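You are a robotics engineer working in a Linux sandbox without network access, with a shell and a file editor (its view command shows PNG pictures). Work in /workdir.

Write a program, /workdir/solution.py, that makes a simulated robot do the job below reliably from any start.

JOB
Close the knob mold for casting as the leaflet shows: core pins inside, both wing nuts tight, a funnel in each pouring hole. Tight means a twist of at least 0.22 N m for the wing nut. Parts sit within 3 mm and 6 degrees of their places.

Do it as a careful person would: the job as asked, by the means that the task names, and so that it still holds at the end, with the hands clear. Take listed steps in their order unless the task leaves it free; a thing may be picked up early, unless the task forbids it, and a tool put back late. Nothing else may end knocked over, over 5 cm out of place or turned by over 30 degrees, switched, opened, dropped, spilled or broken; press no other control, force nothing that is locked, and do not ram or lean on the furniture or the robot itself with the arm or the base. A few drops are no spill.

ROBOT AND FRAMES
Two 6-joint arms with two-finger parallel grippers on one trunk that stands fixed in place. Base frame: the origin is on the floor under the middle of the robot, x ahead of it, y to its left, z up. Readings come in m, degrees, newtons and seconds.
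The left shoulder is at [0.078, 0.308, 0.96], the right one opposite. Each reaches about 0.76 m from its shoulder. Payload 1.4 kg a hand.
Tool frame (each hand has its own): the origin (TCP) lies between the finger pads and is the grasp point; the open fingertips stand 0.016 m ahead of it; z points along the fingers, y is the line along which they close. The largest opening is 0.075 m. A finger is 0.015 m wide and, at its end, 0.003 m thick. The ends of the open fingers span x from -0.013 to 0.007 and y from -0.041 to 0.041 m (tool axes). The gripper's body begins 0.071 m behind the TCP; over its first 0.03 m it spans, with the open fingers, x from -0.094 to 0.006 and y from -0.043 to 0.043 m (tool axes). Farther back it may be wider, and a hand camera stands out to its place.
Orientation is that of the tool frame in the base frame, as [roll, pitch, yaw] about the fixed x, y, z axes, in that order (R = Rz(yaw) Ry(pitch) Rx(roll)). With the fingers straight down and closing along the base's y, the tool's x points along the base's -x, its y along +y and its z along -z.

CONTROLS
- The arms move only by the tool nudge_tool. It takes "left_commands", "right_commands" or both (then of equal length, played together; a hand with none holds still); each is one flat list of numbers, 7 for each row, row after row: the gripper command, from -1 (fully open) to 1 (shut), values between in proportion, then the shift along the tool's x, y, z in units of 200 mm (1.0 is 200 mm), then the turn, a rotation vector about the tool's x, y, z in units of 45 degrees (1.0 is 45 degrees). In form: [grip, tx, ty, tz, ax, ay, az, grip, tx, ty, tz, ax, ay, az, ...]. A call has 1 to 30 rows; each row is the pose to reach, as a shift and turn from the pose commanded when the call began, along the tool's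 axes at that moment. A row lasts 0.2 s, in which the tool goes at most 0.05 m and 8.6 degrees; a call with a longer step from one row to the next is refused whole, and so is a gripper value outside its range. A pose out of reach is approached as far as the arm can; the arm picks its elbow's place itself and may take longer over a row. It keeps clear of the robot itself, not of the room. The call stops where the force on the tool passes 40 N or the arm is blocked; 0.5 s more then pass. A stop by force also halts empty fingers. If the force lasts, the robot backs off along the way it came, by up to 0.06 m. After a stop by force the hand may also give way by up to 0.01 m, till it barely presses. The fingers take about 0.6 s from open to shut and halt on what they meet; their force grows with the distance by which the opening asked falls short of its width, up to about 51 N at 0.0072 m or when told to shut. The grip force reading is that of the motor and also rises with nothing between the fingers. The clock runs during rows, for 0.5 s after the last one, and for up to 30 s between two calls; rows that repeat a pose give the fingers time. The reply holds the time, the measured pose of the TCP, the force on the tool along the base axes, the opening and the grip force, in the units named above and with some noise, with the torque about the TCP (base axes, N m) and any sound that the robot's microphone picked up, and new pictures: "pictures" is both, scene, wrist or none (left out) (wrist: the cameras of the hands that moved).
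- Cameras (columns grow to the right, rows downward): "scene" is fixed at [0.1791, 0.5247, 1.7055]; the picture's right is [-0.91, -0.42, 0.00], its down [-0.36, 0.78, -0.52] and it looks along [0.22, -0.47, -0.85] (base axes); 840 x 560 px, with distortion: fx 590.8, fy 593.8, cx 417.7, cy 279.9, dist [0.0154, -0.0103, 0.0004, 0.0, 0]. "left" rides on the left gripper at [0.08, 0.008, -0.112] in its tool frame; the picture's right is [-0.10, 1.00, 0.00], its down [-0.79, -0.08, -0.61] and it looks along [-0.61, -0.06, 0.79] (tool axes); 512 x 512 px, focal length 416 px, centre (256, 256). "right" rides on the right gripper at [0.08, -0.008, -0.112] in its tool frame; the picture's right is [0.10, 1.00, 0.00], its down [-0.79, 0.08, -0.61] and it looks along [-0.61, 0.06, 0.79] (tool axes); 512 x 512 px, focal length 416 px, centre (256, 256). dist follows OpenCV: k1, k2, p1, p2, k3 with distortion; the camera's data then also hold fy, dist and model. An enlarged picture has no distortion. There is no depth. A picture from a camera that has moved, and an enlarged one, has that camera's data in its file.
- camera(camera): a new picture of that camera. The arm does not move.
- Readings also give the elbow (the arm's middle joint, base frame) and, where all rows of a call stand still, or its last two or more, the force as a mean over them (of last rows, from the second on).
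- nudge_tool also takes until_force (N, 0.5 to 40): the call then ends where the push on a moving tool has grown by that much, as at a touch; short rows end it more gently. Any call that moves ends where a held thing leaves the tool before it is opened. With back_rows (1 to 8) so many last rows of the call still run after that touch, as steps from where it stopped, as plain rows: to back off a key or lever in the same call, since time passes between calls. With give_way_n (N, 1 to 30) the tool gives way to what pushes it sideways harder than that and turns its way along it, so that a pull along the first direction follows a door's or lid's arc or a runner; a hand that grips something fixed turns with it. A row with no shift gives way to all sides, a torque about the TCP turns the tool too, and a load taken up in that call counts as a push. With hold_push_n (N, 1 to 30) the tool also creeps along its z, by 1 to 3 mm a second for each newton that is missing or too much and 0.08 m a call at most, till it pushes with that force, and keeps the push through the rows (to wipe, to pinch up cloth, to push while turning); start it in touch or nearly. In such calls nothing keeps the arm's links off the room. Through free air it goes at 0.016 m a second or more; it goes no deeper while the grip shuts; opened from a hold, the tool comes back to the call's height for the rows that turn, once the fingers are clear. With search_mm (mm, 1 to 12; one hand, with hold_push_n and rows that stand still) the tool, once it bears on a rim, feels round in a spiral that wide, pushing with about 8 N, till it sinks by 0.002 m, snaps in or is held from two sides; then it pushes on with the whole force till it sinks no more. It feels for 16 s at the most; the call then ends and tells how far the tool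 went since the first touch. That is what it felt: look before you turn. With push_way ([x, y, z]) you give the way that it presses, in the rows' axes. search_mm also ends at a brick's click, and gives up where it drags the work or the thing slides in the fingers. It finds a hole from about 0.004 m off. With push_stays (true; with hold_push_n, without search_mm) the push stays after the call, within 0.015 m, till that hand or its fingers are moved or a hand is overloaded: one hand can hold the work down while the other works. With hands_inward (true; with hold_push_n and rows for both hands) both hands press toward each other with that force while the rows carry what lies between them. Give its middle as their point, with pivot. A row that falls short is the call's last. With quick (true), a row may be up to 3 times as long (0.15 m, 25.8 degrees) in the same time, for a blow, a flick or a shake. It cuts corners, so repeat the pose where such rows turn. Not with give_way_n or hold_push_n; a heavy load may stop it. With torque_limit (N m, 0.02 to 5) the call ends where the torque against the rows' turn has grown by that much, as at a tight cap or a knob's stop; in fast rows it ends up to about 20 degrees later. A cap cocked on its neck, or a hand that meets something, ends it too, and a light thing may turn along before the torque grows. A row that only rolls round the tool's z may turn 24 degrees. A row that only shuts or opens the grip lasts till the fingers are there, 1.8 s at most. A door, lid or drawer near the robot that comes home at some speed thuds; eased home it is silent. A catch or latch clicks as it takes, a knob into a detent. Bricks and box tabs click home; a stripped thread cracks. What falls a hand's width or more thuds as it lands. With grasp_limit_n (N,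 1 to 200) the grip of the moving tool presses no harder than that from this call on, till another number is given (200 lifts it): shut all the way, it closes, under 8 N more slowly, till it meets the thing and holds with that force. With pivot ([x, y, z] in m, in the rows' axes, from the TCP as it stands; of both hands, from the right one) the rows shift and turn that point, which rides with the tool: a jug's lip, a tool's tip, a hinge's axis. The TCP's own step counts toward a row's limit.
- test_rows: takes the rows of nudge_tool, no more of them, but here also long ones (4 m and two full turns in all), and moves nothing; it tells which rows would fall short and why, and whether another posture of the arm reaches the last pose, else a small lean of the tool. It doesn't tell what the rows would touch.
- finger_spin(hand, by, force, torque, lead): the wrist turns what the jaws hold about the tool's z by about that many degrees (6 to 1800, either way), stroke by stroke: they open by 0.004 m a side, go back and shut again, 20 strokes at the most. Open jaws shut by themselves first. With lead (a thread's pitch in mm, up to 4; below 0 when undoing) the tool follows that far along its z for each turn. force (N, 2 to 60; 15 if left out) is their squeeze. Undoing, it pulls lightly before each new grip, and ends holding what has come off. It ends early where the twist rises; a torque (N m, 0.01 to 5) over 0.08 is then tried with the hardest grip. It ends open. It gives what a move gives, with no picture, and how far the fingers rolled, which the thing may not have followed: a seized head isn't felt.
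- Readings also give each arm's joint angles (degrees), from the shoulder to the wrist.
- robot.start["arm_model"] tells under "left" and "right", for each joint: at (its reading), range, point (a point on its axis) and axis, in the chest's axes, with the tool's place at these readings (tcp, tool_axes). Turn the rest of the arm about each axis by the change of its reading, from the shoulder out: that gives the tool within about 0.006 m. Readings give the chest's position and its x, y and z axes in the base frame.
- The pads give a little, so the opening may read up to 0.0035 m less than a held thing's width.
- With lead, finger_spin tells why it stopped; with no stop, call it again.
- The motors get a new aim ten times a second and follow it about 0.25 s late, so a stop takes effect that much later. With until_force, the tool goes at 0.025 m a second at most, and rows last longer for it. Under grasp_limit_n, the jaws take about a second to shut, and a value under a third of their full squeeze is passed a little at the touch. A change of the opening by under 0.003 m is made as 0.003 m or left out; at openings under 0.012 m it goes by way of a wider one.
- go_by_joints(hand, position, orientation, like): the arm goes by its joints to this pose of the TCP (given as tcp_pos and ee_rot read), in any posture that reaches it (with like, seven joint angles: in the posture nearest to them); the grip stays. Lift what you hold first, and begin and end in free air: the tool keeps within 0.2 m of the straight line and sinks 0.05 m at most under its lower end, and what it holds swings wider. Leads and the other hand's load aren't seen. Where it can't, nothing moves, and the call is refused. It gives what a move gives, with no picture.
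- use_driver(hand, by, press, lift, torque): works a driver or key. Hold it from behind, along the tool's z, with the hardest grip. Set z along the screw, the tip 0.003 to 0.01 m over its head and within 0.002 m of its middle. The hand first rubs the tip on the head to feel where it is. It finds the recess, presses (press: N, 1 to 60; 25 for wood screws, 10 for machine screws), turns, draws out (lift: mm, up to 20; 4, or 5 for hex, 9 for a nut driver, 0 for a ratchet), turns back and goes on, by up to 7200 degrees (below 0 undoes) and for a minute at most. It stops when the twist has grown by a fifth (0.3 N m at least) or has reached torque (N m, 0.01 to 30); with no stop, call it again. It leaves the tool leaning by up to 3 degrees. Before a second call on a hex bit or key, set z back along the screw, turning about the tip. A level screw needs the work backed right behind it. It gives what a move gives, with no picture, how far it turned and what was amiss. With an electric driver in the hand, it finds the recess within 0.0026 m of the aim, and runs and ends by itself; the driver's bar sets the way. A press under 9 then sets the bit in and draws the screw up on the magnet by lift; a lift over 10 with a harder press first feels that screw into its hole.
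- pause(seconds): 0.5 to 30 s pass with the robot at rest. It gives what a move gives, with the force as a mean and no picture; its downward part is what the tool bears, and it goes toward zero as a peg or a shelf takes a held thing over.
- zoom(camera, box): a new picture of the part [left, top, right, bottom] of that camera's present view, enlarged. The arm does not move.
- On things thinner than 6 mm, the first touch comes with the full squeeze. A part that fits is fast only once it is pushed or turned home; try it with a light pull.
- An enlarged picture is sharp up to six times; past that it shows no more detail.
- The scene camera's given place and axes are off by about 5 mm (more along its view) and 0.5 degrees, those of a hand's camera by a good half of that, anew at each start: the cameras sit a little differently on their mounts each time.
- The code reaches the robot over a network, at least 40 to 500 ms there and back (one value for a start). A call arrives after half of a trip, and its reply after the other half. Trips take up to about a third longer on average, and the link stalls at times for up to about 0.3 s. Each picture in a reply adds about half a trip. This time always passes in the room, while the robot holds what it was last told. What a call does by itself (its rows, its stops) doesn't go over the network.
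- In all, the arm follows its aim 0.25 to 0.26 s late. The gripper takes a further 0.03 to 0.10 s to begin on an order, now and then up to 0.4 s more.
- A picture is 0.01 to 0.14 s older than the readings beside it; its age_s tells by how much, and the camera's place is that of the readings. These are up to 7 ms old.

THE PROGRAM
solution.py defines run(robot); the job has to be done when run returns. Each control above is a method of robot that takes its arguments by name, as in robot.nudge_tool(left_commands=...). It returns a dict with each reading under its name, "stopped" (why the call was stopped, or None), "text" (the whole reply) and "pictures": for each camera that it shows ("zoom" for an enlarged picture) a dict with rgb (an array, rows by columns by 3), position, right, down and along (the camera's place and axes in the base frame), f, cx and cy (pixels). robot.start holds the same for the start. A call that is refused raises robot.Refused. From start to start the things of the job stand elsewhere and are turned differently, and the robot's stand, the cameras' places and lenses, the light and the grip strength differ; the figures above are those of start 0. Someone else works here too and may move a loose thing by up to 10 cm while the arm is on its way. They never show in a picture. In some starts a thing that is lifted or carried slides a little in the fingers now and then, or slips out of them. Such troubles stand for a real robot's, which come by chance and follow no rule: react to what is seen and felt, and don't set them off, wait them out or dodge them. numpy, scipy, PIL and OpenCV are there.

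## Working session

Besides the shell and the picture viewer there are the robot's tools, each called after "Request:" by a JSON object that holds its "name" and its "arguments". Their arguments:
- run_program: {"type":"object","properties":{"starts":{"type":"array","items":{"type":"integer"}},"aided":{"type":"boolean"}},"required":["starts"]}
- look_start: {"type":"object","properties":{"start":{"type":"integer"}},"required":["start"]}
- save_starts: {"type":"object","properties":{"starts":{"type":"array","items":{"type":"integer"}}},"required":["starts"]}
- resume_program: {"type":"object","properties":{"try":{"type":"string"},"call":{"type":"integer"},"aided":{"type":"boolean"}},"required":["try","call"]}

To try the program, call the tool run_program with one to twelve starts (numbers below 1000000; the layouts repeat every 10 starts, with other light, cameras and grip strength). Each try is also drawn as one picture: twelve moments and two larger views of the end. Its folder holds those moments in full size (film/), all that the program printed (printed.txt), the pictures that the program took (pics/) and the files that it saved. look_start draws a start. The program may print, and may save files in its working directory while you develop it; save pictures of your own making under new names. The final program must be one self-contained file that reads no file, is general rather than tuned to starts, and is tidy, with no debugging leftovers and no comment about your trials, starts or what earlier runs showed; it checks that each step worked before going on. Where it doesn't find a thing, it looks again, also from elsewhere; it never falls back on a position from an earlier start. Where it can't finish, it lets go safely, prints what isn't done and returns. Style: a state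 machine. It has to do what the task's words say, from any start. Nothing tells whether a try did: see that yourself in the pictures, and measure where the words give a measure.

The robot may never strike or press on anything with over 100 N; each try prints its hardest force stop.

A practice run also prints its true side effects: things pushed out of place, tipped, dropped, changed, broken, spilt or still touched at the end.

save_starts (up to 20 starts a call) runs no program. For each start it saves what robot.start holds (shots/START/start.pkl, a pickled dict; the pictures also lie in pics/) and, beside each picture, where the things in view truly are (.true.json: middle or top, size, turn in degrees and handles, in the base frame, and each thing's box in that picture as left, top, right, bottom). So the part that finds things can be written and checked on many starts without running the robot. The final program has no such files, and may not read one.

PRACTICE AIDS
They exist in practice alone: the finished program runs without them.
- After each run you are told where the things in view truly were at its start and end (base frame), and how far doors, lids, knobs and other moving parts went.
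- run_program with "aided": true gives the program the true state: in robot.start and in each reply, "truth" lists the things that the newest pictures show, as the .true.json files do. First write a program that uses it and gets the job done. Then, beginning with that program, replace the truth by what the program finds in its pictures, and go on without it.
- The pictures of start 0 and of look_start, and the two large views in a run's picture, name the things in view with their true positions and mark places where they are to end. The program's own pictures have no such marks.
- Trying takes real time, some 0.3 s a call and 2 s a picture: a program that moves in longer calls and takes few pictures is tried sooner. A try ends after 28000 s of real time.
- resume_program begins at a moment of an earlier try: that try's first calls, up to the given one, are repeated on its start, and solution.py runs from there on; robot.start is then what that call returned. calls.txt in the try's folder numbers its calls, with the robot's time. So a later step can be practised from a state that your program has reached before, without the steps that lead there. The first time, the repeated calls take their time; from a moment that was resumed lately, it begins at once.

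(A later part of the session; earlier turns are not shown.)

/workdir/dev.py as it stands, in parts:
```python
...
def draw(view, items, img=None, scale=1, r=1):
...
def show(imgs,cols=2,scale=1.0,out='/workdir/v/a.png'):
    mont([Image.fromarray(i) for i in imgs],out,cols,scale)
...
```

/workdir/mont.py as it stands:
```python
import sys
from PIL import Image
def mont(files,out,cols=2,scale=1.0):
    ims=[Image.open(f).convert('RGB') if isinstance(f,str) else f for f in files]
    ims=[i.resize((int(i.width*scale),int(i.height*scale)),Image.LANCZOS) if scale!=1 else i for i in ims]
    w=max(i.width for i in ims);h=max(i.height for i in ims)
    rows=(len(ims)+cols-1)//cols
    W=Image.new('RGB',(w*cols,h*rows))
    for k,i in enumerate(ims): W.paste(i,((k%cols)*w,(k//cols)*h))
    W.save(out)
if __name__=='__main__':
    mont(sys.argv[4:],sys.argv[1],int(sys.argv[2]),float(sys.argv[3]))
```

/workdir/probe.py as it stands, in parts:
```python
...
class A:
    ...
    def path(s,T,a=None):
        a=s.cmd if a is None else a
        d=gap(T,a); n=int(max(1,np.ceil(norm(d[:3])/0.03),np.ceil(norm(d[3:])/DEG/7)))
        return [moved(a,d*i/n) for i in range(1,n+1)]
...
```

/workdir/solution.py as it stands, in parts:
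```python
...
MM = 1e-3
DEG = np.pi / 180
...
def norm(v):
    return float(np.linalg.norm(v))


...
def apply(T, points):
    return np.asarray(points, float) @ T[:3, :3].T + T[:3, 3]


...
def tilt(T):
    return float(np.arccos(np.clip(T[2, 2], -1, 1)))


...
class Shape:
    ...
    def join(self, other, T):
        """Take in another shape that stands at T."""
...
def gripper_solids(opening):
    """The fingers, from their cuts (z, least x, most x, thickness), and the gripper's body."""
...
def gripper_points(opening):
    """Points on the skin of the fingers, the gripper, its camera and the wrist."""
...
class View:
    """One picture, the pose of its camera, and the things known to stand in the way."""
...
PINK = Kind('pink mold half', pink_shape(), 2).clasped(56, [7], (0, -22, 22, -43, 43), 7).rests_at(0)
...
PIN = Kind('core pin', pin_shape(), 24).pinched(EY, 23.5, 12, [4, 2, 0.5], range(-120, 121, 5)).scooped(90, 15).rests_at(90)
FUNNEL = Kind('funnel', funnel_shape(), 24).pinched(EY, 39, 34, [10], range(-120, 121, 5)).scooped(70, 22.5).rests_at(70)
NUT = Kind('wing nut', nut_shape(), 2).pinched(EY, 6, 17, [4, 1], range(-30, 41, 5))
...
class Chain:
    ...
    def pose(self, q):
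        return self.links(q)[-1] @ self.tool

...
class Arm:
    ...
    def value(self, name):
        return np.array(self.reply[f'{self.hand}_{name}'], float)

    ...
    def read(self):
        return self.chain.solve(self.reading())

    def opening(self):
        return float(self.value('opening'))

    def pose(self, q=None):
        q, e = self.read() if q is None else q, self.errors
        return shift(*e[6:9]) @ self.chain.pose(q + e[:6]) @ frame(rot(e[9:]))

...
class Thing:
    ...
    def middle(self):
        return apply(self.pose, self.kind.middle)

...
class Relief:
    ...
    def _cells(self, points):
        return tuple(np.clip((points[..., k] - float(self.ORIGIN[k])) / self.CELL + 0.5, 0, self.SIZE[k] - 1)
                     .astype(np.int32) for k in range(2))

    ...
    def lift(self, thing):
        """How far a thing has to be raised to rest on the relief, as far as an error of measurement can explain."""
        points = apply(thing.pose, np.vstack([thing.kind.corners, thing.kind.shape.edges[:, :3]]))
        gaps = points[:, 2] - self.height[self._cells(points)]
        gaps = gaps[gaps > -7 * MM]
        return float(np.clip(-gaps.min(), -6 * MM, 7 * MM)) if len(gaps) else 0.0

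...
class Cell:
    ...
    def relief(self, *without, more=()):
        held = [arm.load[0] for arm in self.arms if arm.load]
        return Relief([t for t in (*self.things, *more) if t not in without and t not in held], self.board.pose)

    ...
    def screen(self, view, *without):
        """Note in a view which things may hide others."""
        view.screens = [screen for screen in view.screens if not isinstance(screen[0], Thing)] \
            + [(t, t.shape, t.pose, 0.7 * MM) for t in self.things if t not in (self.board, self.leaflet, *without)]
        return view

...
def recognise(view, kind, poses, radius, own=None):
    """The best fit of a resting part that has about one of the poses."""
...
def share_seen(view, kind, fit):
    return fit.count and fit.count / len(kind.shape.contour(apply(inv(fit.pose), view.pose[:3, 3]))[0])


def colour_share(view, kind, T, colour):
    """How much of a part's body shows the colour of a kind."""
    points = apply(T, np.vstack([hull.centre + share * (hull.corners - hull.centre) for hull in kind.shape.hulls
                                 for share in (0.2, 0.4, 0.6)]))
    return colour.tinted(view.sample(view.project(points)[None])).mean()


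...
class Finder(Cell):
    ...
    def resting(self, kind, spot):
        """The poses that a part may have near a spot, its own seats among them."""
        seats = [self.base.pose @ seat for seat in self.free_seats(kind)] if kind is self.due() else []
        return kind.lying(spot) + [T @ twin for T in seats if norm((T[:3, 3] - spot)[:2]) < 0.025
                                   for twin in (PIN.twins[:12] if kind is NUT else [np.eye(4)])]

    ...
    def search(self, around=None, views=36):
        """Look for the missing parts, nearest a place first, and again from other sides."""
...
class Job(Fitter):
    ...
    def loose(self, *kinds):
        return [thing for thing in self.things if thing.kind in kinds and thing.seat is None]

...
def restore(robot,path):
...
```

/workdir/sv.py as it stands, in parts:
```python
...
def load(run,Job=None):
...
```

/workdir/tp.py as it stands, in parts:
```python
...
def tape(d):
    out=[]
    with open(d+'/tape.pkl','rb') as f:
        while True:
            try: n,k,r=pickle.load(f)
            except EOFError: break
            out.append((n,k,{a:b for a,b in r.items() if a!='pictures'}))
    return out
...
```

```bash
cd /workdir && cat dev.py replay.py tp.py | head -80; cat > an4.py <<'EOF'
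from dev import *
import pickle,glob,re,sys,os
import solution as S
from replay import tape
class R: pass
for d in sorted(glob.glob('runs/046_*')):
    L=open(d+'/log.txt').read().split('\n')
    ev=[(int(re.match(r'\[(\d+)',l).group(1)),l) for l in L if '] short ' in l or '] closed ' in l]
    tp=[(n,k,{a:b for a,b in r.items() if a!='pictures'}) for n,k,r in tape(d)]
    states=sorted(int(re.search(r'c(\d+)',os.path.basename(f)).group(1)) for f in glob.glob(d+'/state_c*.pkl'))
    out=[]
    for c,l in ev:
        nxt=[s for s in states if s>=c]
        if not nxt: continue
        r=R(); r.start=tp[c][2]
        job=S.restore(r,d+'/state_c%d.pkl'%nxt[0])
        hand='left' if 'left_commands' in tp[c][1] else 'right'
        arm=[a for a in job.arms if a.hand==hand][0]
        P=arm.pose(); pts=S.apply(P,S.gripper_points(round(arm.opening(),3)))
        low=pts[pts[:,2].argmin()]
        if 'short' in l:
            th=min(job.loose(*S.PARTS),key=lambda t:S.norm(t.middle()-P[:3,3]))
            rel=job.relief(th)
            out.append('%d %s low %.1f floor %.0f lift %.1f Fz %.0f lean %.0f'%(c,th.kind.name[-3:],low[2]/MM,rel.height[rel._cells(low)]/MM,rel.lift(th)/MM,arm.value('ft_force')[2],180-S.tilt(P)/DEG))
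    print(d); print('\n'.join('  '+o for o in out[:9]))
EOF
OMP_NUM_THREADS=1 python3 an4.py
```

```text
"""dev helpers: load src modules into one namespace"""
import glob, json, pickle, os, sys, time
from PIL import Image
from mont import mont
for f in sorted(glob.glob('/workdir/src/[a-y]_*.py')):
    exec(compile(open(f).read(), f, 'exec'), globals())
np.set_printoptions(precision=2, suppress=True, linewidth=160)
def loadpic(path):
    d=json.load(open(path.replace('.png','.json'))); d['rgb']=np.array(Image.open(path).convert('RGB')); return d
def draw(view, items, img=None, scale=1, r=1):
    img=view.rgb.copy() if img is None else img
    if scale!=1 and img.shape[0]==view.rgb.shape[0]: img=cv2.resize(img,None,fx=scale,fy=scale,interpolation=cv2.INTER_CUBIC)
    for k,(shape,T) in enumerate(items):
        P=view.visible(shape,T)[0]
        if not len(P): continue
        uv=(view.project(apply(T,P))+0.5)*scale-0.5
        for u,v in uv: cv2.circle(img,(int(u*16),int(v*16)),int(16*r),[(255,0,0),(0,255,0),(255,255,0),(0,0,255),(255,0,255),(0,255,255)][k%6],-1,cv2.LINE_AA,4)
    return img
def show(imgs,cols=2,scale=1.0,out='/workdir/v/a.png'):
    mont([Image.fromarray(i) for i in imgs],out,cols,scale)
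def fmt(d): return np.r_[d[:3]/MM,d[3:]/DEG]
"""python3 replay.py runs/NNN_startS [lastcall]: run the present solution.py on the recorded replies; output in /workdir/rp/..."""
import sys,os,pickle,shutil,cv2,runpy
def tape(run):
    with open(f'{run}/tape.pkl','rb') as f:
        while True:
            try: name,k,r=pickle.load(f)
            except EOFError: return
            for p in r['pictures'].values(): p['rgb']=cv2.imdecode(p['rgb'],-1)
            yield name,k,r
class End(BaseException): pass
class Robot:
    class Refused(Exception): pass
    def __init__(s,run,last): s.t=tape(run); s.start=next(s.t)[2]; s.n=0; s.last=last
    def __getattr__(s,name):
        def call(**k):
            s.n+=1; e=next(s.t,None)
            if e is None or s.n>s.last: raise End('end')
            if e[0]!=name and {e[0],name}!={'zoom','camera'}: raise End(f'diverged at {s.n}: {e[0]} vs {name}')
            r=e[2]
            if e[0]!=name: p=list(r['pictures'].values())[0]; r['pictures']={'zoom':p,k['camera']:p}
            return r
        return call
if __name__=='__main__':
    run=os.path.abspath(sys.argv[1]); out='/workdir/rp/'+os.path.basename(run)
    shutil.rmtree(out,ignore_errors=True); os.makedirs(out); os.chdir(out)
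    g=runpy.run_path('/workdir/solution.py'); g['_T']['replay']=True
    try: g['run'](Robot(run,int(sys.argv[2]) if len(sys.argv)>2 else 1e9))
    except End as e: print(e)
import pickle,sys,numpy as np
def tape(d):
    out=[]
    with open(d+'/tape.pkl','rb') as f:
        while True:
            try: n,k,r=pickle.load(f)
            except EOFError: break
            out.append((n,k,{a:b for a,b in r.items() if a!='pictures'}))
    return out
if __name__=='__main__':
    t=tape('runs/'+sys.argv[1]); a,b=int(sys.argv[2]),int(sys.argv[3])
    for i in range(a,b+1):
        n,k,r=t[i]
        h='left' if 'left_commands' in k or k.get('camera')=='left' else 'right'
        if n!='nudge_tool':
            print(i,n); continue
        print(i,h[0],len(k[h+'_commands'])//7,'g%.2f'%k[h+'_commands'][0],np.round(np.array(r[h+'_tcp_pos'])*1000,1).tolist(),r[h+'_ee_rot'],'F',r[h+'_ft_force'],'T',r[h+'_wrist_torque'],'o',r[h+'_opening'],r[h+'_finger_force'],(r['stopped'] or '')[:40], r[h+'_joint angles'] if len(sys.argv)>4 else '')
runs/046_start70
  419 nut low 748.8 floor 751 lift 7.0 Fz 6 lean 29
  425 nut low 747.6 floor 751 lift 7.0 Fz 4 lean 31
  561 nut low 749.5 floor 751 lift 4.5 Fz 4 lean 35
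  568 nut low 749.3 floor 751 lift 7.0 Fz 2 lean 20
  574 nut low 751.9 floor 751 lift 7.0 Fz 5 lean 40
runs/046_start71

runs/046_start72
  472 nut low 755.3 floor 751 lift 0.2 Fz 4 lean 30
  565 nut low 749.6 floor 751 lift 5.1 Fz 9 lean 29
  571 nut low 748.0 floor 740 lift 4.0 Fz 6 lean 46
  578 nut low 755.8 floor 751 lift -1.1 Fz 2 lean 46
  585 nut low 749.1 floor 751 lift 6.6 Fz 10 lean 14
  592 nut low 755.4 floor 740 lift 0.1 Fz 4 lean 20
  600 nut low 738.2 floor 740 lift 5.2 Fz 4 lean 48
  605 nut low 751.1 floor 751 lift 7.0 Fz -0 lean 29
  617 nut low 738.8 floor 740 lift 6.8 Fz 4 lean 7
runs/046_start73
  251 nut low 742.4 floor 740 lift 1.2 Fz 2 lean 41
  367 nut low 750.8 floor 751 lift 3.7 Fz 14 lean 30
  372 nut low 751.7 floor 751 lift 3.4 Fz -0 lean 45
runs/046_start74
  181 nut low 751.5 floor 751 lift 2.6 Fz 4 lean 35
  187 nut low 751.5 floor 751 lift 3.2 Fz 4 lean 35
  195 nut low 751.6 floor 751 lift 2.3 Fz 4 lean 46
  201 nut low 751.9 floor 751 lift 3.5 Fz 1 lean 30
  207 nut low 751.2 floor 751 lift 3.4 Fz 5 lean 35
  213 nut low 751.1 floor 751 lift 2.3 Fz 3 lean 46
  221 nut low 751.5 floor 751 lift 2.4 Fz 2 lean 46
  229 nut low 753.2 floor 751 lift 3.3 Fz 0 lean 30
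  235 nut low 751.4 floor 751 lift 3.1 Fz 4 lean 35
runs/046_start75
  231 ate low 752.9 floor 751 lift 1.1 Fz 2 lean 29
  289 ate low 817.0 floor 773 lift -0.0 Fz -1 lean 26
runs/046_start76
  339 nut low 750.5 floor 751 lift 5.0 Fz 14 lean 26
  346 nut low 752.5 floor 751 lift 3.6 Fz 5 lean 31
runs/046_start77
  227 nut low 755.8 floor 751 lift -0.7 Fz 5 lean 32
  234 nut low 752.5 floor 751 lift 4.0 Fz 5 lean 25
  241 nut low 755.6 floor 751 lift 0.1 Fz 5 lean 22
  436 nut low 755.2 floor 751 lift 0.1 Fz 2 lean 2
runs/046_start78
  148 pin low 742.5 floor 740 lift 1.5 Fz 4 lean 3
  171 pin low 758.9 floor 751 lift 3.6 Fz 14 lean 47
  177 pin low 751.8 floor 751 lift 5.5 Fz 7 lean 29
  183 pin low 752.0 floor 751 lift 4.2 Fz 5 lean 32
  189 pin low 759.3 floor 751 lift 3.7 Fz 15 lean 46
  241 pin low 752.0 floor 751 lift 4.1 Fz 5 lean 37
  247 pin low 751.9 floor 751 lift 3.7 Fz 5 lean 31
  374 nut low 755.9 floor 751 lift -0.8 Fz 5 lean 2
  453 nut low 751.3 floor 751 lift 7.0 Fz 5 lean 8
runs/046_start79
  255 nut low 758.2 floor 751 lift 4.3 Fz 5 lean 14
  343 nut low 751.2 floor 751 lift 4.5 Fz 1 lean 19
  368 nut low 757.2 floor 751 lift -4.3 Fz 3 lean 1
```

```bash
cd /workdir && for d in runs/046_*; do echo "== $d"; awk '/\] plan /{k=$4" "$5; for(i=1;i<=NF;i++) if($i=="w") w=$(i+1)} /\] approach/{l=$NF} /\] closed/{print $1, k, "w" w, "lean" l, $4, $5, $6,$7,$8}' $d/log.txt | awk '{printf "%s | ", $0}'; echo; done | sed 's/ mold//g; s/core //g; s/wing //g; s/clamp //g' | cut -c1-1100
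```

```text
== runs/046_start70
[117 pink w0.056 lean19.9 0.0532 50.2 [-0. -1.2 -0.2 | [170 pin w0.012 lean0.558 0.0104 50.8 [1.1 -0.1 0.1 | [291 pin w0.012 lean34.5 0.0104 51.3 [-0.5 -0.1 2. | [330 teal w0.056 lean19.9 0.0531 51.1 [2.4 -1.1 3. | [358 plate w0.05 lean49.4 0.0496 51.1 [0.9 -0.1 0. | [387 plate w0.05 lean36.7 0.0497 50.8 [0.7 -1.5 2.4 | [433 nut w0.045 lean18.6 0.0411 51.3 [-0.1 -0.4 1.1 | [447 nut w0.017 lean2.13 0.0158 50.7 [0.2 1.1 1.2 | [581 nut w0.045 lean5.38 0.0415 51.0 [0.7 0.3 3.3 | [598 nut w0.017 lean19.1 0.0158 50.9 [-0.2 2.1 0.5 | [961 funnel right w0.034 lean29.4 0.0327 50.9 [0.3 -1.3 0.2 | [991 funnel right w0.034 lean35.1 0.0327 50.6 [1.4 1. 0.3 | 
== runs/046_start71
[121 pink w0.056 lean27 0.053 59.1 [-0.4 0.3 -1. | [212 pin w0.012 lean15.2 0.0105 59.6 [-0.6 -0.5 0. | [238 pin w0.012 lean34.6 0.0106 59.1 [-0.2 -0.1 -2.4 | [254 pin w0.012 lean39.6 0.0105 58.6 [-1.7 0.3 -1. | [280 teal w0.056 lean49.6 0.0565 57.5 [0.8 -0.2 -1.9 | [297 teal w0.056 lean27.5 0.053 58.6 [0.7 -0.4 -1.3 | [350 funnel right w0.034 lean35 0.0342 58.9 [0.9 0.4 0.3 | [366 plate w0.05 lean49.3 0.0493 58.7 [-0.5 -0.2 -4.2 | [383 plate w0.05 lean31.9 0.0494 59.3 [0.6 1.2 1.2 | [412 plate w0.05 lean26.1 0.0497 59.2 [1.8 -0.4 -0.3 | 
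== runs/046_start72
[99 pink w0.056 lean19.8 0.0529 57.1 [0.8 0.1 0.2 | [139 pin w0.012 lean9.9 0.0104 56.6 [-0.5 -0.6 -0.2 | [162 pin w0.012 lean14.6 0.0104 57.2 [0.9 0.6 -0.8 | [198 teal w0.056 lean50.7 0.0573 56.3 [1.2 -0.6 1.8 | [323 teal w0.056 lean43.9 0.0577 56.1 [0.7 -2.6 2.9 | [385 funnel right w0.034 lean35 0.0333 56.7 [2. 1.6 1.4 | [410 plate w0.05 lean43.5 0.0496 56.7 [1.7 0.3 3.6 | [440 plate w0.05 lean23.2 0.0496 56.7 [1.4 -1.3 2.5 | [479 nut w0.045 lean30.1 0.0411 57.2 [0.9 -3.1 4. | [494 nut w0.017 lean6.79 0.0159 57.2 [0.8 -0.3 3.1 | [624 nut w0.045 lean6.26 0.0425 57.0 [1.1 1.9 2.7 | [638 nut w0.017 lean24.8 0.0155 57.3 [-1. -0.4 0.5 | [1294 funnel left w0.034 lean9.57 0.0326 56.8 [0.6 -0.2 -0.5 | [1321 funnel left w0.034 lean53.1 0.0311 57.2 [-1. -0. 1. | [1338 funnel left w0.034 lean49.6 0.0318 56.7 [-0.6 0.3 -0.2 | [1355 funnel left w0.034 lean48.5 0.0314 57.0 [1.2 -2.8 1. | [1376 funnel right w0.034 lean28.6 0.0322 57.2 [1.1 -0.4 -0.9 | 
== runs/046_start73
[114 pink w0.056 lean0.704 0.0531 52.7 [-2.2 -0.8 -1.4 | [138 pin w0.012 lean0.533 0.0105 52.6 [-1.1 -0.8 -0. | [166 pin w0.012 lean0.643 0.0105 53.1 [-1.1 -0.4 -0. | [193 teal w0.056 lean0.435 0.0531 53.2 [-0.5 -0.3 -0.8 | [222 plate w0.05 lean19.9 0.0492 52.9 [1.2 -3.5 -0.3 | [258 nut w0.017 lean34.7 0.0159 53.2 [-0. -0.5 2. | [379 nut w0.045 lean13.7 0.0414 52.7 [-1.1 -0.6 1.1 | [395 nut w0.017 lean2.18 0.0159 52.7 [-2.3 1.2 1.7 | 
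== runs/046_start74
[268 nut w0.045 lean45.4 0.0407 56.9 [1.7 0.5 2.5 | [284 pink w0.056 lean9.98 0.0531 56.7 [0.1 -0.1 -0.9 | [319 pin w0.012 lean5.32 0.0105 57.2 [0.2 -0.4 -0.5 | [384 pin w0.012 lean0.84 0.0104 57.0 [-0.3 -0.1 -0.7 | [416 teal w0.056 lean29.4 0.0564 56.4 [0.2 -0.1 1.6 | [451 plate w0.05 lean21 0.0496 57.2 [-1.1 1.5 -1.4 | [478 nut w0.017 lean0.522 0.0158 56.4 [0.4 0.7 2.6 | [566 nut w0.045 lean14.1 0.0414 56.6 [-2.2 0.8 0.8 | 
== runs/046_start75
[89 nut w0.0454 lean39.3 0.041 52.9 [4. -3.3 3.9 | [103 pink w0.056 lean19.8 0.0533 53.3 [0. -1.4 0.5 | [127 pin w0.012 lean4.77 0.0104 53.0 [0.8 0.8 -0.4 | [151 pin w0.012 lean24 0.0104 52.7 [-0.5 0.7 -0.9 | [180 teal w0.056 lean27.1 0.0533 52.7 [1.6 1.9 0.2 | [238 plate w0.05 lean23.1 0.0497 52.8 [0.6 -0.7 2.2 | [296 plate w0.05 lean27.4 0.049 53.5 [-1.5 0.5 -1.1 | [338 plate w0.05 lean20.4 0.0551 53.2 [-0.6 -0.1 0.1 | [380 plate w0.05 lean42.6 0.0551 53.2 [0.5 0.2 0.4 | [400 plate w0.05 lean42.3 0.0526 52.0 [-0.2 0.8 -1.7 | [466 plate w0.05 lean42.6 0.0493 52.9 [-1.2 0.7 -2.8 | 
== runs/046_start76
[184 pink w0.056 lean0.0602 0.0531 54.5 [-1.2 1.6 -0.2 | [209 pin w0.012 lean0.451 0.0106 54.0 [0. -1.1 -3.6 | [225 pin w0.012 lean4.27 0.0105 54.1 [-0.6 -0.7 -0.5 | [254 pin w0.012 lean5.33 0.0105 54.6 [-0.5 1.4 0.5 | [280 teal w0.056 lean10.1 0.0531 53.5 [-0.4 -0.4 -5.1 | [313 plate w0.05 lean35.9 0.0493 53.4 [-1.1 -0.8 0.3 | [353 nut w0.045 lean15.8 0.0414 53.9 [0.1 -0.7 1.8 | [368 nut w0.017 lean5.75 0.0158 54.2 [0.2 -0.1 3.6 | 
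== runs/046_start77
[81 pink w0.056 lean10.4 0.0531 54.2 [-1.6 -1.3 -0.4 | [111 pin w0.012 lean0.601 0.0104 54.2 [0.4 -1. -0.7 | [139 pin w0.012 lean0.536 0.0104 54.5 [-0.2 -1.7 -0.3 | [170 teal w0.056 lean0.564 0.0531 54.5 [-0.9 -0.1 -0.5 | [198 plate w0.05 lean19.9 0.0491 53.8 [-2. 0.1 -1.8 | [249 nut w0.045 lean19.6 0.0414 54.3 [1.2 1.5 1.2 | [265 nut w0.017 lean0.576 0.0158 53.7 [0.2 -0.8 2.9 | [421 nut w0.045 lean15.2 0.0418 54.1 [-0.5 -2.1 2.4 | [442 nut w0.017 lean16.6 0.0158 54.1 [0.8 0.1 -0.8 | [989 funnel right w0.034 lean4.51 0.0322 53.5 [-0.3 0.3 -0.2 | [1052 funnel left w0.034 lean5.2 0.0322 53.7 [-0.3 -0.2 0.3 | [1076 funnel left w0.034 lean20.1 0.0322 53.8 [0.3 1.4 -0. | 
== runs/046_start78
[94 pink w0.056 lean1.05 0.0529 59.8 [-0.1 -0. 0.2 | [118 pin w0.012 lean0.763 0.0104 59.8 [-0.9 0.4 0.1 | [156 pin w0.012 lean24.1 0.0106 59.4 [1.1 -0.3 1.7 | [195 pin w0.012 lean24.3 0.0106 60.3 [-0.9 -1.4 -0.1 | [253 pin w0.012 lean20.5 0.0106 60.1 [-0.3 -0.5 1. | [279 pin w0.012 lean37.2 0.0106 60.1 [0.7 -1. 3. | [304 teal w0.056 lean0.558 0.053 59.5 [0.1 -0.2 -1.6 | [330 plate w0.05 lean27.1 0.0492 60.1 [0.6 0. -0.6 | [359 nut w0.045 lean15.8 0.0414 59.8 [1.6 2.2 3.1 | [382 nut w0.017 lean2.38 0.0157 60.2 [-0.5 0.1 1.9 | 
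== runs/046_start79
[75 pink w0.056 lean19.3 0.0533 55.8 [-1.6 -1.1 -0.8 | [99 pin w0.012 lean1.02 0.0104 56.1 [-0.6 -0. 1.4 | [136 pin w0.012 lean5.23 0.0104 56.2 [-0.7 -2.2 -3.2 | [153 pin w0.012 lean14.6 0.0104 56.1 [0.5 0.3 -0.3 | [187 teal w0.056 lean0.256 0.0533 55.7 [0.7 -0.4 1.4 | [217 plate w0.05 lean19.9 0.0493 56.0 [-1.2 -0.4 -1.4 | [262 nut w0.045 lean15.5 0.0407 56.2 [0. -0.2 3.9 | [280 nut w0.017 lean3.17 0.0158 55.8 [0.7 -0.4 2.7 | [350 nut w0.045 lean15 0.041 56.7 [-0.7 -0.7 -0.9 | [377 nut w0.017 lean8.15 0.0158 56.6 [1.4 0.6 1.8 | [973 funnel right w0.034 lean0.263 0.0324 56.0 [-0.7 -1.2 -3.9 | [995 funnel right w0.034 lean0.602 0.032 56.1 [-2.4 0.4 0.2 | [1009 funnel right w0.034 lean25.6 0.032 55.4 [0. -0.3 0.8 | 
```

```bash
cd /workdir && grep -h 'gauge' runs/046_*/log.txt | cut -c1-70 | paste - - ; echo; grep -h 'gauge' runs/044_*/log.txt | cut -c1-70 | paste - - ; grep -h "\] nut " runs/046_*/log.txt | awk '{print $8}' | sort -n | awk '{a[NR]=$1} END{print a[1],a[int(NR*.1)],a[int(NR*.3)],a[int(NR*.5)],a[int(NR*.7)],a[NR]}'; grep -h "\] nut " runs/046_start79/log.txt | tail -5;  grep -h "\] nut " runs/044_start66/log.txt | tail -5; diff src_044/c_parts.py src/c_parts.py
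```

```text
[457 873s] gauge [6.2 -0.8 4.5 0.2 -0.1 -0.4] [1.9, -1.4, 4.4]	[608 1218s] gauge [-3. 5. 3.5 0.1 0.5 -0. ] [3.2, 1.5, 8.0]
[504 1008s] gauge [-2.1 0.3 3.1 -0.5 -0.8 -0. ] [1.6, 0.0, 4.7]	[648 1437s] gauge [0.2 3. 3. -0.2 0. -0.1] [4.3, 2.4, 7.0]
[268 528s] gauge [3.6 2.5 3.1 -0.4 -0.5 -0.1] [-0.2, -0.2, 1.2]	[405 829s] gauge [-4.6 0.1 4.7 -0.2 -0.4 -0.1] [-1.5, 1.1, 5.4]
[488 1310s] gauge [4.7 1.4 4.1 0.1 -0.1 0.1] [3.8, 2.0, 8.1]	[379 856s] gauge [3.7 -2.2 3.5 0.4 -0.1 -0.1] [0.7, -1.7, 5.2]
[275 644s] gauge [-0.3 3. 3.2 0.5 -0.9 -0.3] [-3.3, -3.3, 3.1]	[452 983s] gauge [-3.4 -0.4 2.6 -0.1 0.2 0.2] [0.4, 0.2, 7.0]
[392 784s] gauge [-1.4 -3.9 2.9 0. -0.1 0.1] [-0.5, 0.3, 5.1]	[291 557s] gauge [-2.4 3.4 4.4 -0.2 -0.2 -0. ] [4.6, -1.2, 5.1]
[387 780s] gauge [1.9 6. 4.6 0.5 -0.3 -0.2] [-0.9, -0.1, 4.6]	

[279 676s] gauge [5. -1. 5.4 0.2 0. 0.2] [5.0, -2.2, 6.6]	[263 588s] gauge [5. -1.4 5.4 0.7 -0.1 0. ] [1.0, -0.8, 6.1]
[368 854s] gauge [-1.4 1.8 8.5 -0.6 -0.9 0.2] [0.7, 0.4, 4.8]	[470 1384s] gauge [-2.2 4.8 4.4 0.2 -0.2 0.2] [1.7, -0.1, 5.4]
[1000 2266s] gauge [-3.1 0.7 3.4 -0. -0.3 0. ] [0.9, 0.7, 1.7]	[242 562s] gauge [7.9 1. 5.9 0.1 -0.9 0.1] [2.2, -0.5, 5.0]
[362 888s] gauge [6.2 -1.1 7.9 0.7 0. -0.1] [1.4, -0.2, 8.3]	[236 588s] gauge [0.4 -4.2 7.6 -0. -0.6 0.1] [-0.7, -0.2, 5.3]
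[264 642s] gauge [2.7 -4.5 6.4 0.6 -0.3 -0. ] [0.9, -2.0, 5.3]	[293 690s] gauge [-4. 2. 8.1 0. -0.1 0.2] [0.4, 1.0, 10.4]
[378 917s] gauge [3.3 -2.7 9.6 0.5 -0.5 -0.3] [1.7, -2.3, 8.9]	[285 641s] gauge [2.3 -3.5 5.4 0.1 0.1 -0.3] [0.1, -0.2, 6.5]
[406 975s] gauge [-6.2 -1.3 8.3 -0.2 0.1 -0.2] [1.9, 2.0, 9.7]	[399 1056s] gauge [5. -4.2 8. -0. -0.5 -0. ] [3.7, -4.7, 4.3]
[431 1095s] gauge [5.3 -4. 7.6 0.4 -0.3 0.1] [1.4, -1.1, 7.4]	[460 1139s] gauge [-3.2 3.8 8.6 -0.2 0.2 -0.2] [2.0, -0.4, 8.5]
[825 2012s] gauge [0.2 4.9 5.2 0.2 0. 0. ] [4.1, 2.7, 7.4]	
73.1 75.3 76.7 77.7 78.7 86.7
[912 1443s] nut 0.78 [-81.0, -1.2, 77.6] 74 -28.9
[915 1448s] nut 0.621 [82.6, -1.3, 75.7] 79 -10.4
[948 1482s] nut 0.695 [83.3, 1.2, 77.9] 75.3 57.3
[953 1489s] nut 0.754 [-82.3, -1.3, 76.5] 77.7 -27.7
[966 1506s] nut 0.729 [-82.4, -1.6, 76.8] 79 152
[788 1484s] nut 0.758 [-80.4, -0.7, 78.2] 75.2 -3.76
[791 1494s] nut 0.762 [82.9, -0.0, 76.1] 74.7 9.72
[813 1522s] nut 0.73 [82.8, 0.5, 77.2] 76.2 153
[816 1529s] nut 0.826 [-81.2, -0.2, 78.4] 77.9 176
[827 1546s] nut 0.832 [-81.8, -0.9, 77.1] 78 -4.28
58,60c58,60
<     shape = Shape(1).lathe([(8.3, 0), (8.3, 10.5)]).ring(0, 0, 10.5, 4.2).ring(0, 0, 0, 4.2, (0, -1), (0, -1))
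<     outline = [(6.2, 10.5), (7.8, 2.1), (12, 3.3), (21, 12.2), (22, 19.3), (18.2, 23), (11.3, 21.2)]
<     wing = Shape(1).prism(outline, -1.8, 1.8, foot=1)
---
>     shape = Shape(1).lathe([(8.5, 0), (8.5, 10.75)]).ring(0, 0, 10.75, 4.3).ring(0, 0, 0, 4.3, (0, -1), (0, -1))
>     outline = [(6.35, 10.75), (8, 2.15), (12.3, 3.4), (21.5, 12.5), (22.5, 19.75), (18.6, 23.5), (11.55, 21.7)]
>     wing = Shape(1).prism(outline, -1.85, 1.85, foot=1)
```

```bash
cd /workdir && sed -n '/^\[39[0-9] /,/^\[42[0-9] /p' runs/046_start76/log.txt | cut -c1-420 | head -30; python3 tp.py 046_start76 398 410 j; grep -n "out of reach" runs/046_start7[0-57-9]/log.txt | cut -c1-400
```

```text
[390 876s] seat [1.1 2. -0.3 -0.1 -0.2 0.2] [0.0, -1.9, 6.1]
[395 879s] PLACED wing nut 1 0.788 245 [-0.1 -0.4 0.7 0. -1.6 -0.3]
[395 879s] colour wing nut 0
[395 879s] >> CHOOSE
[395 879s] >> SEARCH
[398 884s] examine [273.0, 211.0, 740.0] 1.94 [('nut', 0.47, 264, 1.0, 84)]
[399 884s] examine [269.0, 186.0, 740.0] 0.773 [('nut', 0.38, 218, 1.0, 114)]
[402 891s] examine [522.0, 547.0, 820.0] 0.761 [('nut', 0.0, 0, 0, 0)]
[403 898s] <nudge_tool> {} left hand out of reach, approached as far as the arm can: row 21 (row 21: the arm would meet the other arm; short by 0.005 m and 1.0 degrees)
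[405 900s] <nudge_tool> {} left hand out of reach, approached as far as the arm can: row 2 (row 2: the arm would meet the other arm; short by 0.006 m and 1.0 degrees)
[407 902s] <nudge_tool> {} left hand out of reach, approached as far as the arm can: row 2 (row 2: the arm would meet the other arm; short by 0.008 m and 1.0 degrees)
[408 903s] SETBACK SEARCH the arm was stopped on its way
[408 903s] >> RECOVER
[408 903s] >> CHOOSE
[408 903s] >> SEARCH
[411 906s] examine [280.0, 210.0, 751.0] 1.94 [('nut', 0.4, 146, 0.9, 116)]
[412 906s] examine [271.0, 187.0, 740.0] 0.799 [('nut', 0.37, 229, 1.0, 112)]
[415 919s] <nudge_tool> {} left hand out of reach, approached as far as the arm can: row 21 (row 21: the arm would meet the other arm; short by 0.009 m and 1.0 degrees)
[417 921s] <nudge_tool> {} left hand out of reach, approached as far as the arm can: row 2 (row 2: the arm would meet the other arm; short by 0.007 m and 1.0 degrees)
[419 924s] <nudge_tool> {} left hand out of reach, approached as far as the arm can: row 2 (row 2: the arm would meet the other arm; short by 0.009 m and 1.0 degrees)
[420 925s] SETBACK SEARCH the arm was stopped on its way
398 zoom
399 zoom
400 l 9 g0.17 [492.8, 399.5, 914.7] [-179.2, -29.3, 83.0] F [-1.6, 0.0, 0.9] T [-0.02, 0.05, 0.02] o 0.0308 0.1  [2.7, 35.8, 0.0, 82.1, 60.5, 119.3, -94.5]
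401 camera
402 zoom
403 l 25 g0.17 [382.8, -40.6, 913.6] [-178.4, -28.7, 28.2] F [-0.5, 3.9, -0.5] T [-0.02, -0.02, -0.05] o 0.0308 0.1  [61.2, 45.8, 0.0, 65.2, 70.5, 118.7, -89.8]
404 l 2 g0.17 [382.1, -38.6, 938.5] [-177.3, -28.7, 27.7] F [-0.5, 0.7, -1.6] T [-0.01, -0.01, -0.02] o 0.0308 0.1  [61.1, 45.5, 0.0, 60.0, 76.8, 118.7, -89.9]
405 l 5 g0.17 [376.1, -48.5, 937.5] [-178.4, -28.7, 27.0] F [1.0, -2.9, 1.7] T [0.09, 0.02, -0.01] o 0.0308 0.0  [62.4, 45.5, 0.0, 60.2, 75.7, 118.7, -89.8]
406 l 2 g0.17 [375.1, -47.6, 963.4] [-178.1, -28.7, 26.8] F [-0.9, 3.4, -2.3] T [-0.06, -0.02, -0.01] o 0.0308 0.1  [62.4, 45.5, 0.0, 54.4, 81.8, 118.7, -89.9]
407 l 5 g0.17 [362.0, -65.7, 950.0] [180.0, -29.0, 25.5] F [-0.1, 0.2, 1.1] T [0.04, 0.05, -0.02] o 0.0308 0.0  [65.0, 45.4, 0.0, 57.7, 77.2, 119.0, -89.4]
408 l 2 g0.17 [362.3, -66.2, 984.9] [179.5, -29.0, 25.8] F [-1.8, 6.1, -0.8] T [-0.05, 0.08, 0.0] o 0.0308 0.0  [65.0, 46.2, 0.0, 48.4, 85.3, 119.0, -89.4]
409 l 10 g0.17 [425.0, 158.8, 921.6] [179.1, -29.7, 63.4] F [4.2, -3.7, 0.3] T [0.06, -0.01, -0.02] o 0.0308 0.1  [38.8, 32.1, 0.0, 86.8, 67.1, 119.2, -76.5]
410 camera
runs/046_start77/log.txt:173:[258 617s] <nudge_tool> {} right hand out of reach, approached as far as the arm can: row 2 (row 2: joint 4 at its end (1 is at the shoulder); short by 0.012 m and 0.0 degrees)
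runs/046_start77/log.txt:238:[396 850s] <nudge_tool> {} right hand out of reach, approached as far as the arm can: row 9 (row 9: joint 6 at its end (1 is at the shoulder); short by 0.002 m and 8.0 degrees)
runs/046_start78/log.txt:174:[220 450s] <nudge_tool> {} left hand out of reach, approached as far as the arm can: row 3 (row 3: joint 6 at its end (1 is at the shoulder); short by 0.036 m and 2.0 degrees)
```

```bash
cd /workdir && grep -n "examine \[2[5-9]" runs/046_start76/log.txt | head -12 | cut -c1-200; ls runs/046_start76/t03[89]*; grep -n "examine \[2[5-9]" runs/044_start66/log.txt | head -5| cut -c1-200; python3 - <<'EOF'
import pickle
L=pickle.load(open('/workdir/layouts.pkl','rb'))
for i in range(10):
    print(i,[(e['name'][-3:],[round(c*1000) for c in e['centre']],e['yaw'],e.get('tilt')) for e in L[i] if 'nut' in e['name']])
EOF
```

```text
42:[55 162s] examine [272.0, 211.0, 740.0] 1.88 [('nel', 0.48, 168, 0.9, 57), ('nut', 0.43, 97, 0.7, 118), ('pin', 0.44, 152, 1.0, 96)]
60:[79 206s] examine [284.0, -152.0, 740.0] 0.911 [('nut', 0.29, 253, 1.0, 128)]
61:[83 217s] examine [267.0, 217.0, 740.0] 1.62 [('nut', 0.47, 219, 1.0, 4)]
62:[84 217s] examine [261.0, 194.0, 740.0] 1.18 [('nut', 0.34, 173, 0.8, 86)]
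63:[85 217s] examine [287.0, 206.0, 751.0] 1.09 [('nut', 0.4, 213, 1.0, 2)]
64:[88 224s] examine [286.0, 511.0, 751.0] 0.838 [('nut', 0.34, 213, 1.1, 6)]
77:[130 326s] examine [293.0, 499.0, 751.0] 0.334 [('nut', 0.17, 173, 0.8, 126)]
82:[155 385s] examine [282.0, 516.0, 740.0] 1.35 [('nut', 0.35, 267, 1.0, 3)]
85:[158 385s] examine [255.0, 226.0, 740.0] 0.417 [('nut', 0.48, 81, 0.4, 123)]
87:[165 404s] examine [280.0, 173.0, 751.0] 0.983 [('nut', 0.38, 229, 1.0, 116)]
246:[398 884s] examine [273.0, 211.0, 740.0] 1.94 [('nut', 0.47, 264, 1.0, 84)]
247:[399 884s] examine [269.0, 186.0, 740.0] 0.773 [('nut', 0.38, 218, 1.0, 114)]
runs/046_start76/t0382_131_look.jpg
runs/046_start76/t0385_132_look.jpg
runs/046_start76/t0388_133_look.jpg
runs/046_start76/t0395_134_placed.jpg
runs/046_start76/t0397_135_search.jpg
runs/046_start76/t0398_136_examine.jpg
runs/046_start76/t0399_137_examine.jpg
29:[55 171s] examine [274.0, 218.0, 740.0] 1.66 [('nel', 0.48, 171, 0.9, 57), ('nut', 0.63, 213, 0.9, 80), ('pin', 0.46, 150, 1.0, 1)]
215:[299 697s] examine [276.0, 217.0, 740.0] 1.61 [('nut', 0.59, 163, 0.7, 90)]
223:[302 717s] examine [285.0, 209.0, 751.0] 1.51 [('nut', 0.57, 208, 0.9, 89)]
227:[306 717s] examine [285.0, 209.0, 751.0] 1.51 [('nut', 0.56, 208, 0.9, 89)]
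230:[311 731s] examine [269.0, 220.0, 740.0] 2.04 [('nut', 0.46, 253, 1.0, 85)]
0 [('nut', [401, 58, 759], 171.0, 90), ('nut', [572, 176, 759], 177.0, 90)]
1 [('nut', [402, -235, 759], -90.0, 90), ('nut', [384, 92, 759], -4.0, 90)]
2 [('nut', [389, -72, 759], -121.0, 90), ('nut', [380, -139, 759], -114.0, 90)]
3 [('nut', [323, 154, 759], -154.0, 90), ('nut', [610, 69, 751], -59.0, 0)]
4 [('nut', [344, 48, 759], 87.0, 90), ('nut', [570, 3, 759], -40.0, 90)]
5 [('nut', [648, -23, 759], 28.0, 90), ('nut', [365, 29, 751], -24.0, 109)]
6 [('nut', [329, 154, 759], -79.0, 90), ('nut', [267, 209, 750], 25.0, 81)]
7 [('nut', [304, -131, 759], -162.0, 90), ('nut', [271, 84, 759], -11.0, 90)]
8 [('nut', [336, 2, 759], 61.0, 90), ('nut', [419, -50, 759], -9.0, 90)]
9 [('nut', [437, -122, 759], -98.0, 90), ('nut', [341, 8, 759], 31.0, 90)]
```

```bash
cd /workdir && python3 mont.py v/a.png 3 0.8 runs/046_start76/t0397_135_search.jpg runs/046_start76/t0398_136_examine.jpg runs/046_start76/t0055*examine.jpg runs/046_start76/t0083*examine.jpg runs/046_start76/t0411*examine.jpg runs/044_start66/t0055*examine.jpg && echo ok
```

```text
ok
```

View /workdir/v/a.png

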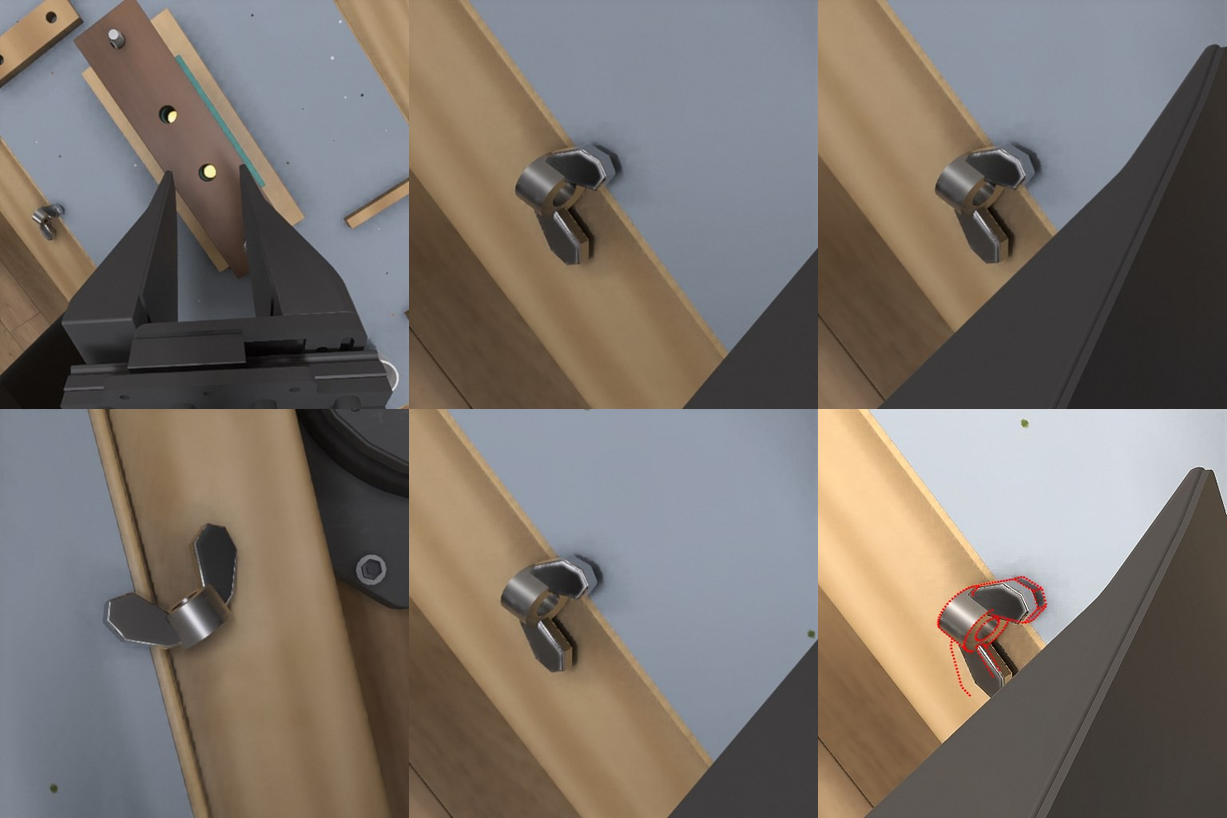

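```bash
cd /workdir
cat > mkset.py <<'EOF'
import pickle,glob,re,sys,os,numpy as np,cv2
import solution as S
class R: pass
def rawtape(d):
    with open(d+'/tape.pkl','rb') as f:
        while True:
            try: yield pickle.load(f)
            except EOFError: return
out=[]
for d in sorted(glob.glob('runs/04[46]_*')):
    L=open(d+'/log.txt').read().split('\n')
    ev={int(re.match(r'\[(\d+)',l).group(1)):l for l in L if '] examine ' in l}
    states=sorted(int(re.search(r'c(\d+)',os.path.basename(f)).group(1)) for f in glob.glob(d+'/state_c*.pkl'))
    last=None; n0=len(out); seen=[]
    for c,(n,k,r) in enumerate(rawtape(d)):
        if 'left_tcp_pos' in r: last={a:b for a,b in r.items() if a not in('pictures','text','truth')}
        if c in ev:
            nxt=[s for s in states if s>=c] or states[-1:]
            spot=np.array(eval(re.search(r'examine (\[.*?\])',ev[c]).group(1)))*1e-3
            tr=[e for e in r.get('truth',[]) if e['name'] in('wing nut','core pin','small funnel') and np.linalg.norm(np.array(e['centre'])[:2]-spot[:2])<0.06]
            if sum(np.linalg.norm(s-spot)<0.012 for s in seen)>=3: continue
            seen.append(spot)
            out.append(dict(run=d,call=c,spot=spot,state=d+'/state_c%d.pkl'%nxt[0],last=last,hand=k['camera'],pic=list(r['pictures'].values())[0],truth=tr,line=ev[c]))
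    print(d,len(ev),len(out)-n0)
pickle.dump(out,open('exset.pkl','wb'))
print(out[3]['truth'])
EOF
OMP_NUM_THREADS=1 python3 mkset.py; ls -la exset.pkl
```

```text
runs/044_start60 18 18
runs/044_start61 10 10
runs/044_start62 24 24
runs/044_start63 13 13
runs/044_start64 300 213
runs/044_start65 505 380
runs/044_start66 19 19
runs/044_start67 13 13
runs/044_start68 12 12
runs/044_start69 10 10
runs/046_start70 22 22
runs/046_start71 25 25
runs/046_start72 18 18
runs/046_start73 16 16
runs/046_start74 31 31
runs/046_start75 12 12
runs/046_start76 85 50
runs/046_start77 9 9
runs/046_start78 16 16
runs/046_start79 8 8
[{'name': 'core pin', 'centre': [0.377, 0.13, 0.766], 'size': [0.012, 0.012, 0.03], 'yaw': -135.0, 'tilt': 0, 'foot_top_z': [0.751, 0.781]}]
-rw-r--r-- 1 agent agent 298945152 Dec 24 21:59 exset.pkl
```

```bash
cd /workdir && cat > texam.py <<'EOF'
import os; os.environ['OMP_NUM_THREADS']='1'
import pickle,sys,time,numpy as np,cv2
import solution as S
from solution import *
from multiprocessing import Pool
cv2.setNumThreads(1)
E=pickle.load(open('exset.pkl','rb'))
class R: pass
NAME={NUT:'wing nut',PIN:'core pin',FUNNEL:'small funnel'}
def build(e):
    r=R(); r.start=e['last']; job=restore(r,e['state'])
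    arm=[a for a in job.arms if a.hand==e['hand']][0]
    job.things=[t for t in job.things if not(t.kind.small and t.seat is None and norm((t.middle()-e['spot'])[:2])<0.035)]
    p=dict(e['pic']); p['rgb']=cv2.imdecode(p['rgb'],-1)
    view=View(p,arm.pose()@arm.mount); view.screens.append((arm,gripper_solids(arm.opening()),arm.pose(),MM))
    return job,arm,job.screen(view)
def one(i):
    e=E[i]; job,arm,view=build(e); out=[]
    for kind in KINDS:
        t=time.time(); fit=job.identify(view,kind,e['spot']) if hasattr(job,'identify') else recognise(view,kind,job.resting(kind,e['spot']),0.03 if kind is FUNNEL else 0.018)
        mid=apply(fit.pose,kind.middle)
        near=[x for x in e['truth'] if x['name']==NAME[kind] and norm(np.array(x['centre'])[:2]-e['spot'][:2])<0.022]
        hit=any(x['name']==NAME[kind] and norm(np.array(x['centre'])[:2]-mid[:2])<0.018 for x in e['truth'])
        other=[x['name'][-3:] for x in e['truth'] if norm(np.array(x['centre'])[:2]-mid[:2])<0.025]
        out.append(dict(i=i,kind=kind.name,near=bool(near),hit=hit,support=fit.support,seen=share_seen(view,kind,fit),count=fit.count,pose=fit.pose,other=other,time=time.time()-t,likely=fit.count>0 and colour_share(view,kind,fit.pose,PINK)<0.6))
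    return out
def report(O):
    for kind in KINDS:
        o=[x for x in O if x['kind']==kind.name and x['seen']>0.5 and x['likely']]
        f=lambda x:'%d:%.2f'%(x['i'],x['support'])
        print(kind.name,'time %.2f'%np.mean([x['time'] for x in O if x['kind']==kind.name]))
        pos=sorted([x for x in o if x['hit']],key=lambda x:x['support'])
        print('  true ',len(pos),' '.join(map(f,pos[:16])),'median %.2f'%np.median([x['support'] for x in pos]))
        print('  missed',' '.join(f(x) for x in o if x['near'] and not x['hit']))
        print('  false',' '.join(f(x)+''.join(x['other'])+'/'+E[x['i']]['run'][-2:] for x in sorted([x for x in o if not x['hit']],key=lambda x:-x['support'])[:14]))
KINDS=[k for k in (FUNNEL,NUT,PIN) if len(sys.argv)<2 or k.name[0] in sys.argv[1]]
if __name__=='__main__':
    idx=[i for i,e in enumerate(E) if e['truth'] or i%3==0 or e['run'][-2:] not in('64','65')]
    with Pool(2) as p: O=sum(p.map(one,idx,8),[])
    pickle.dump(O,open('texam.pkl','wb')); print(len(idx)); report(O)
EOF
time python3 texam.py
```

```text
661
funnel time 0.42
  true  92 130:0.23 133:0.26 338:0.28 348:0.30 739:0.32 525:0.33 559:0.34 560:0.34 246:0.35 305:0.37 780:0.37 112:0.37 281:0.38 547:0.38 188:0.38 522:0.42 median 0.96
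  missed 128:0.23 294:0.34 473:0.26 524:0.32
  false 694:0.67/68 727:0.63/70 844:0.56/76 308:0.56/65 222:0.55/64 699:0.53/68 516:0.52/65 309:0.52/65 671:0.52nut/66 594:0.51/65 166:0.51/64 654:0.50/65 44:0.50/62 573:0.50/65
wing nut time 0.64
  true  101 864:0.21 633:0.25 99:0.27 19:0.30 851:0.31 300:0.31 734:0.31 298:0.32 391:0.33 390:0.34 654:0.34 111:0.34 455:0.34 631:0.35 182:0.35 881:0.35 median 0.53
  missed 0:0.78 1:0.71 89:0.57 92:0.54 106:0.40 166:0.30 297:0.37 712:0.85 882:0.40
  false 712:0.85nut/70 0:0.78nut/60 714:0.72nut/70 1:0.71nut/60 722:0.64pin/70 40:0.62pin/62 603:0.58/65 786:0.58nel/73 38:0.57/62 89:0.57nut/64 23:0.57/61 746:0.56/71 156:0.56/64 92:0.54nut/64
core pin time 0.37
  true  50 195:0.22 170:0.25 118:0.25 101:0.26 211:0.26 178:0.27 668:0.29 333:0.33 88:0.34 121:0.35 800:0.46 70:0.56 913:0.75 704:0.78 147:0.78 283:0.83 median 0.90
  missed 202:0.30 230:0.40 255:0.30 256:0.24 713:0.95 715:0.62
  false 685:1.00/67 10:0.96pin/60 728:0.96pin/70 713:0.95pin/70 2:0.95pin/60 892:0.89/77 670:0.77/66 763:0.68/72 671:0.65nut/66 895:0.65nut/78 135:0.65/64 93:0.63nut/64 851:0.63nut/76 324:0.62/65
real	8m5.105s
user	15m54.193s
sys	0m2.195s
```

```bash
cd /workdir && cat > t.py <<'EOF'
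import sys; sys.argv=sys.argv[:1]
from texam import *
from dev import draw,show
O=pickle.load(open('texam.pkl','rb'))
keep=set()
for kind in KINDS:
    o=[x for x in O if x['kind']==kind.name]
    keep|={x['i'] for x in sorted([x for x in o if not x['hit'] and x['seen']>0.5],key=lambda x:-x['support'])[:22]}
o=[x for x in O if x['kind']==NUT.name and (x['near'] or x['hit'])]
cnt={}
for x in o:
    key=(E[x['i']]['run'],tuple((E[x['i']]['spot'][:2]/0.05).round())); cnt[key]=cnt.get(key,0)+1
    if cnt[key]<=4: keep.add(x['i'])
print(len(keep)); pickle.dump(sorted(keep),open('exkeep.pkl','wb'))
o=[x for x in o if x['i'] in keep and x['support']<0.62]
print(len(o))
ims=[]
for x in o[:48]:
    job,arm,view=build(E[x['i']]); im=draw(view,[(NUT.shape,x['pose'])],r=1.3) if x['count'] else view.rgb.copy()
    cv2.putText(im,'%d %s %.2f'%(x['i'],E[x['i']]['run'][-2:],x['support']),(5,45),0,1.6,(255,255,0),4); ims.append(im)
show(ims,8,0.36)
EOF
python3 t.py
```

```text
145
57
```

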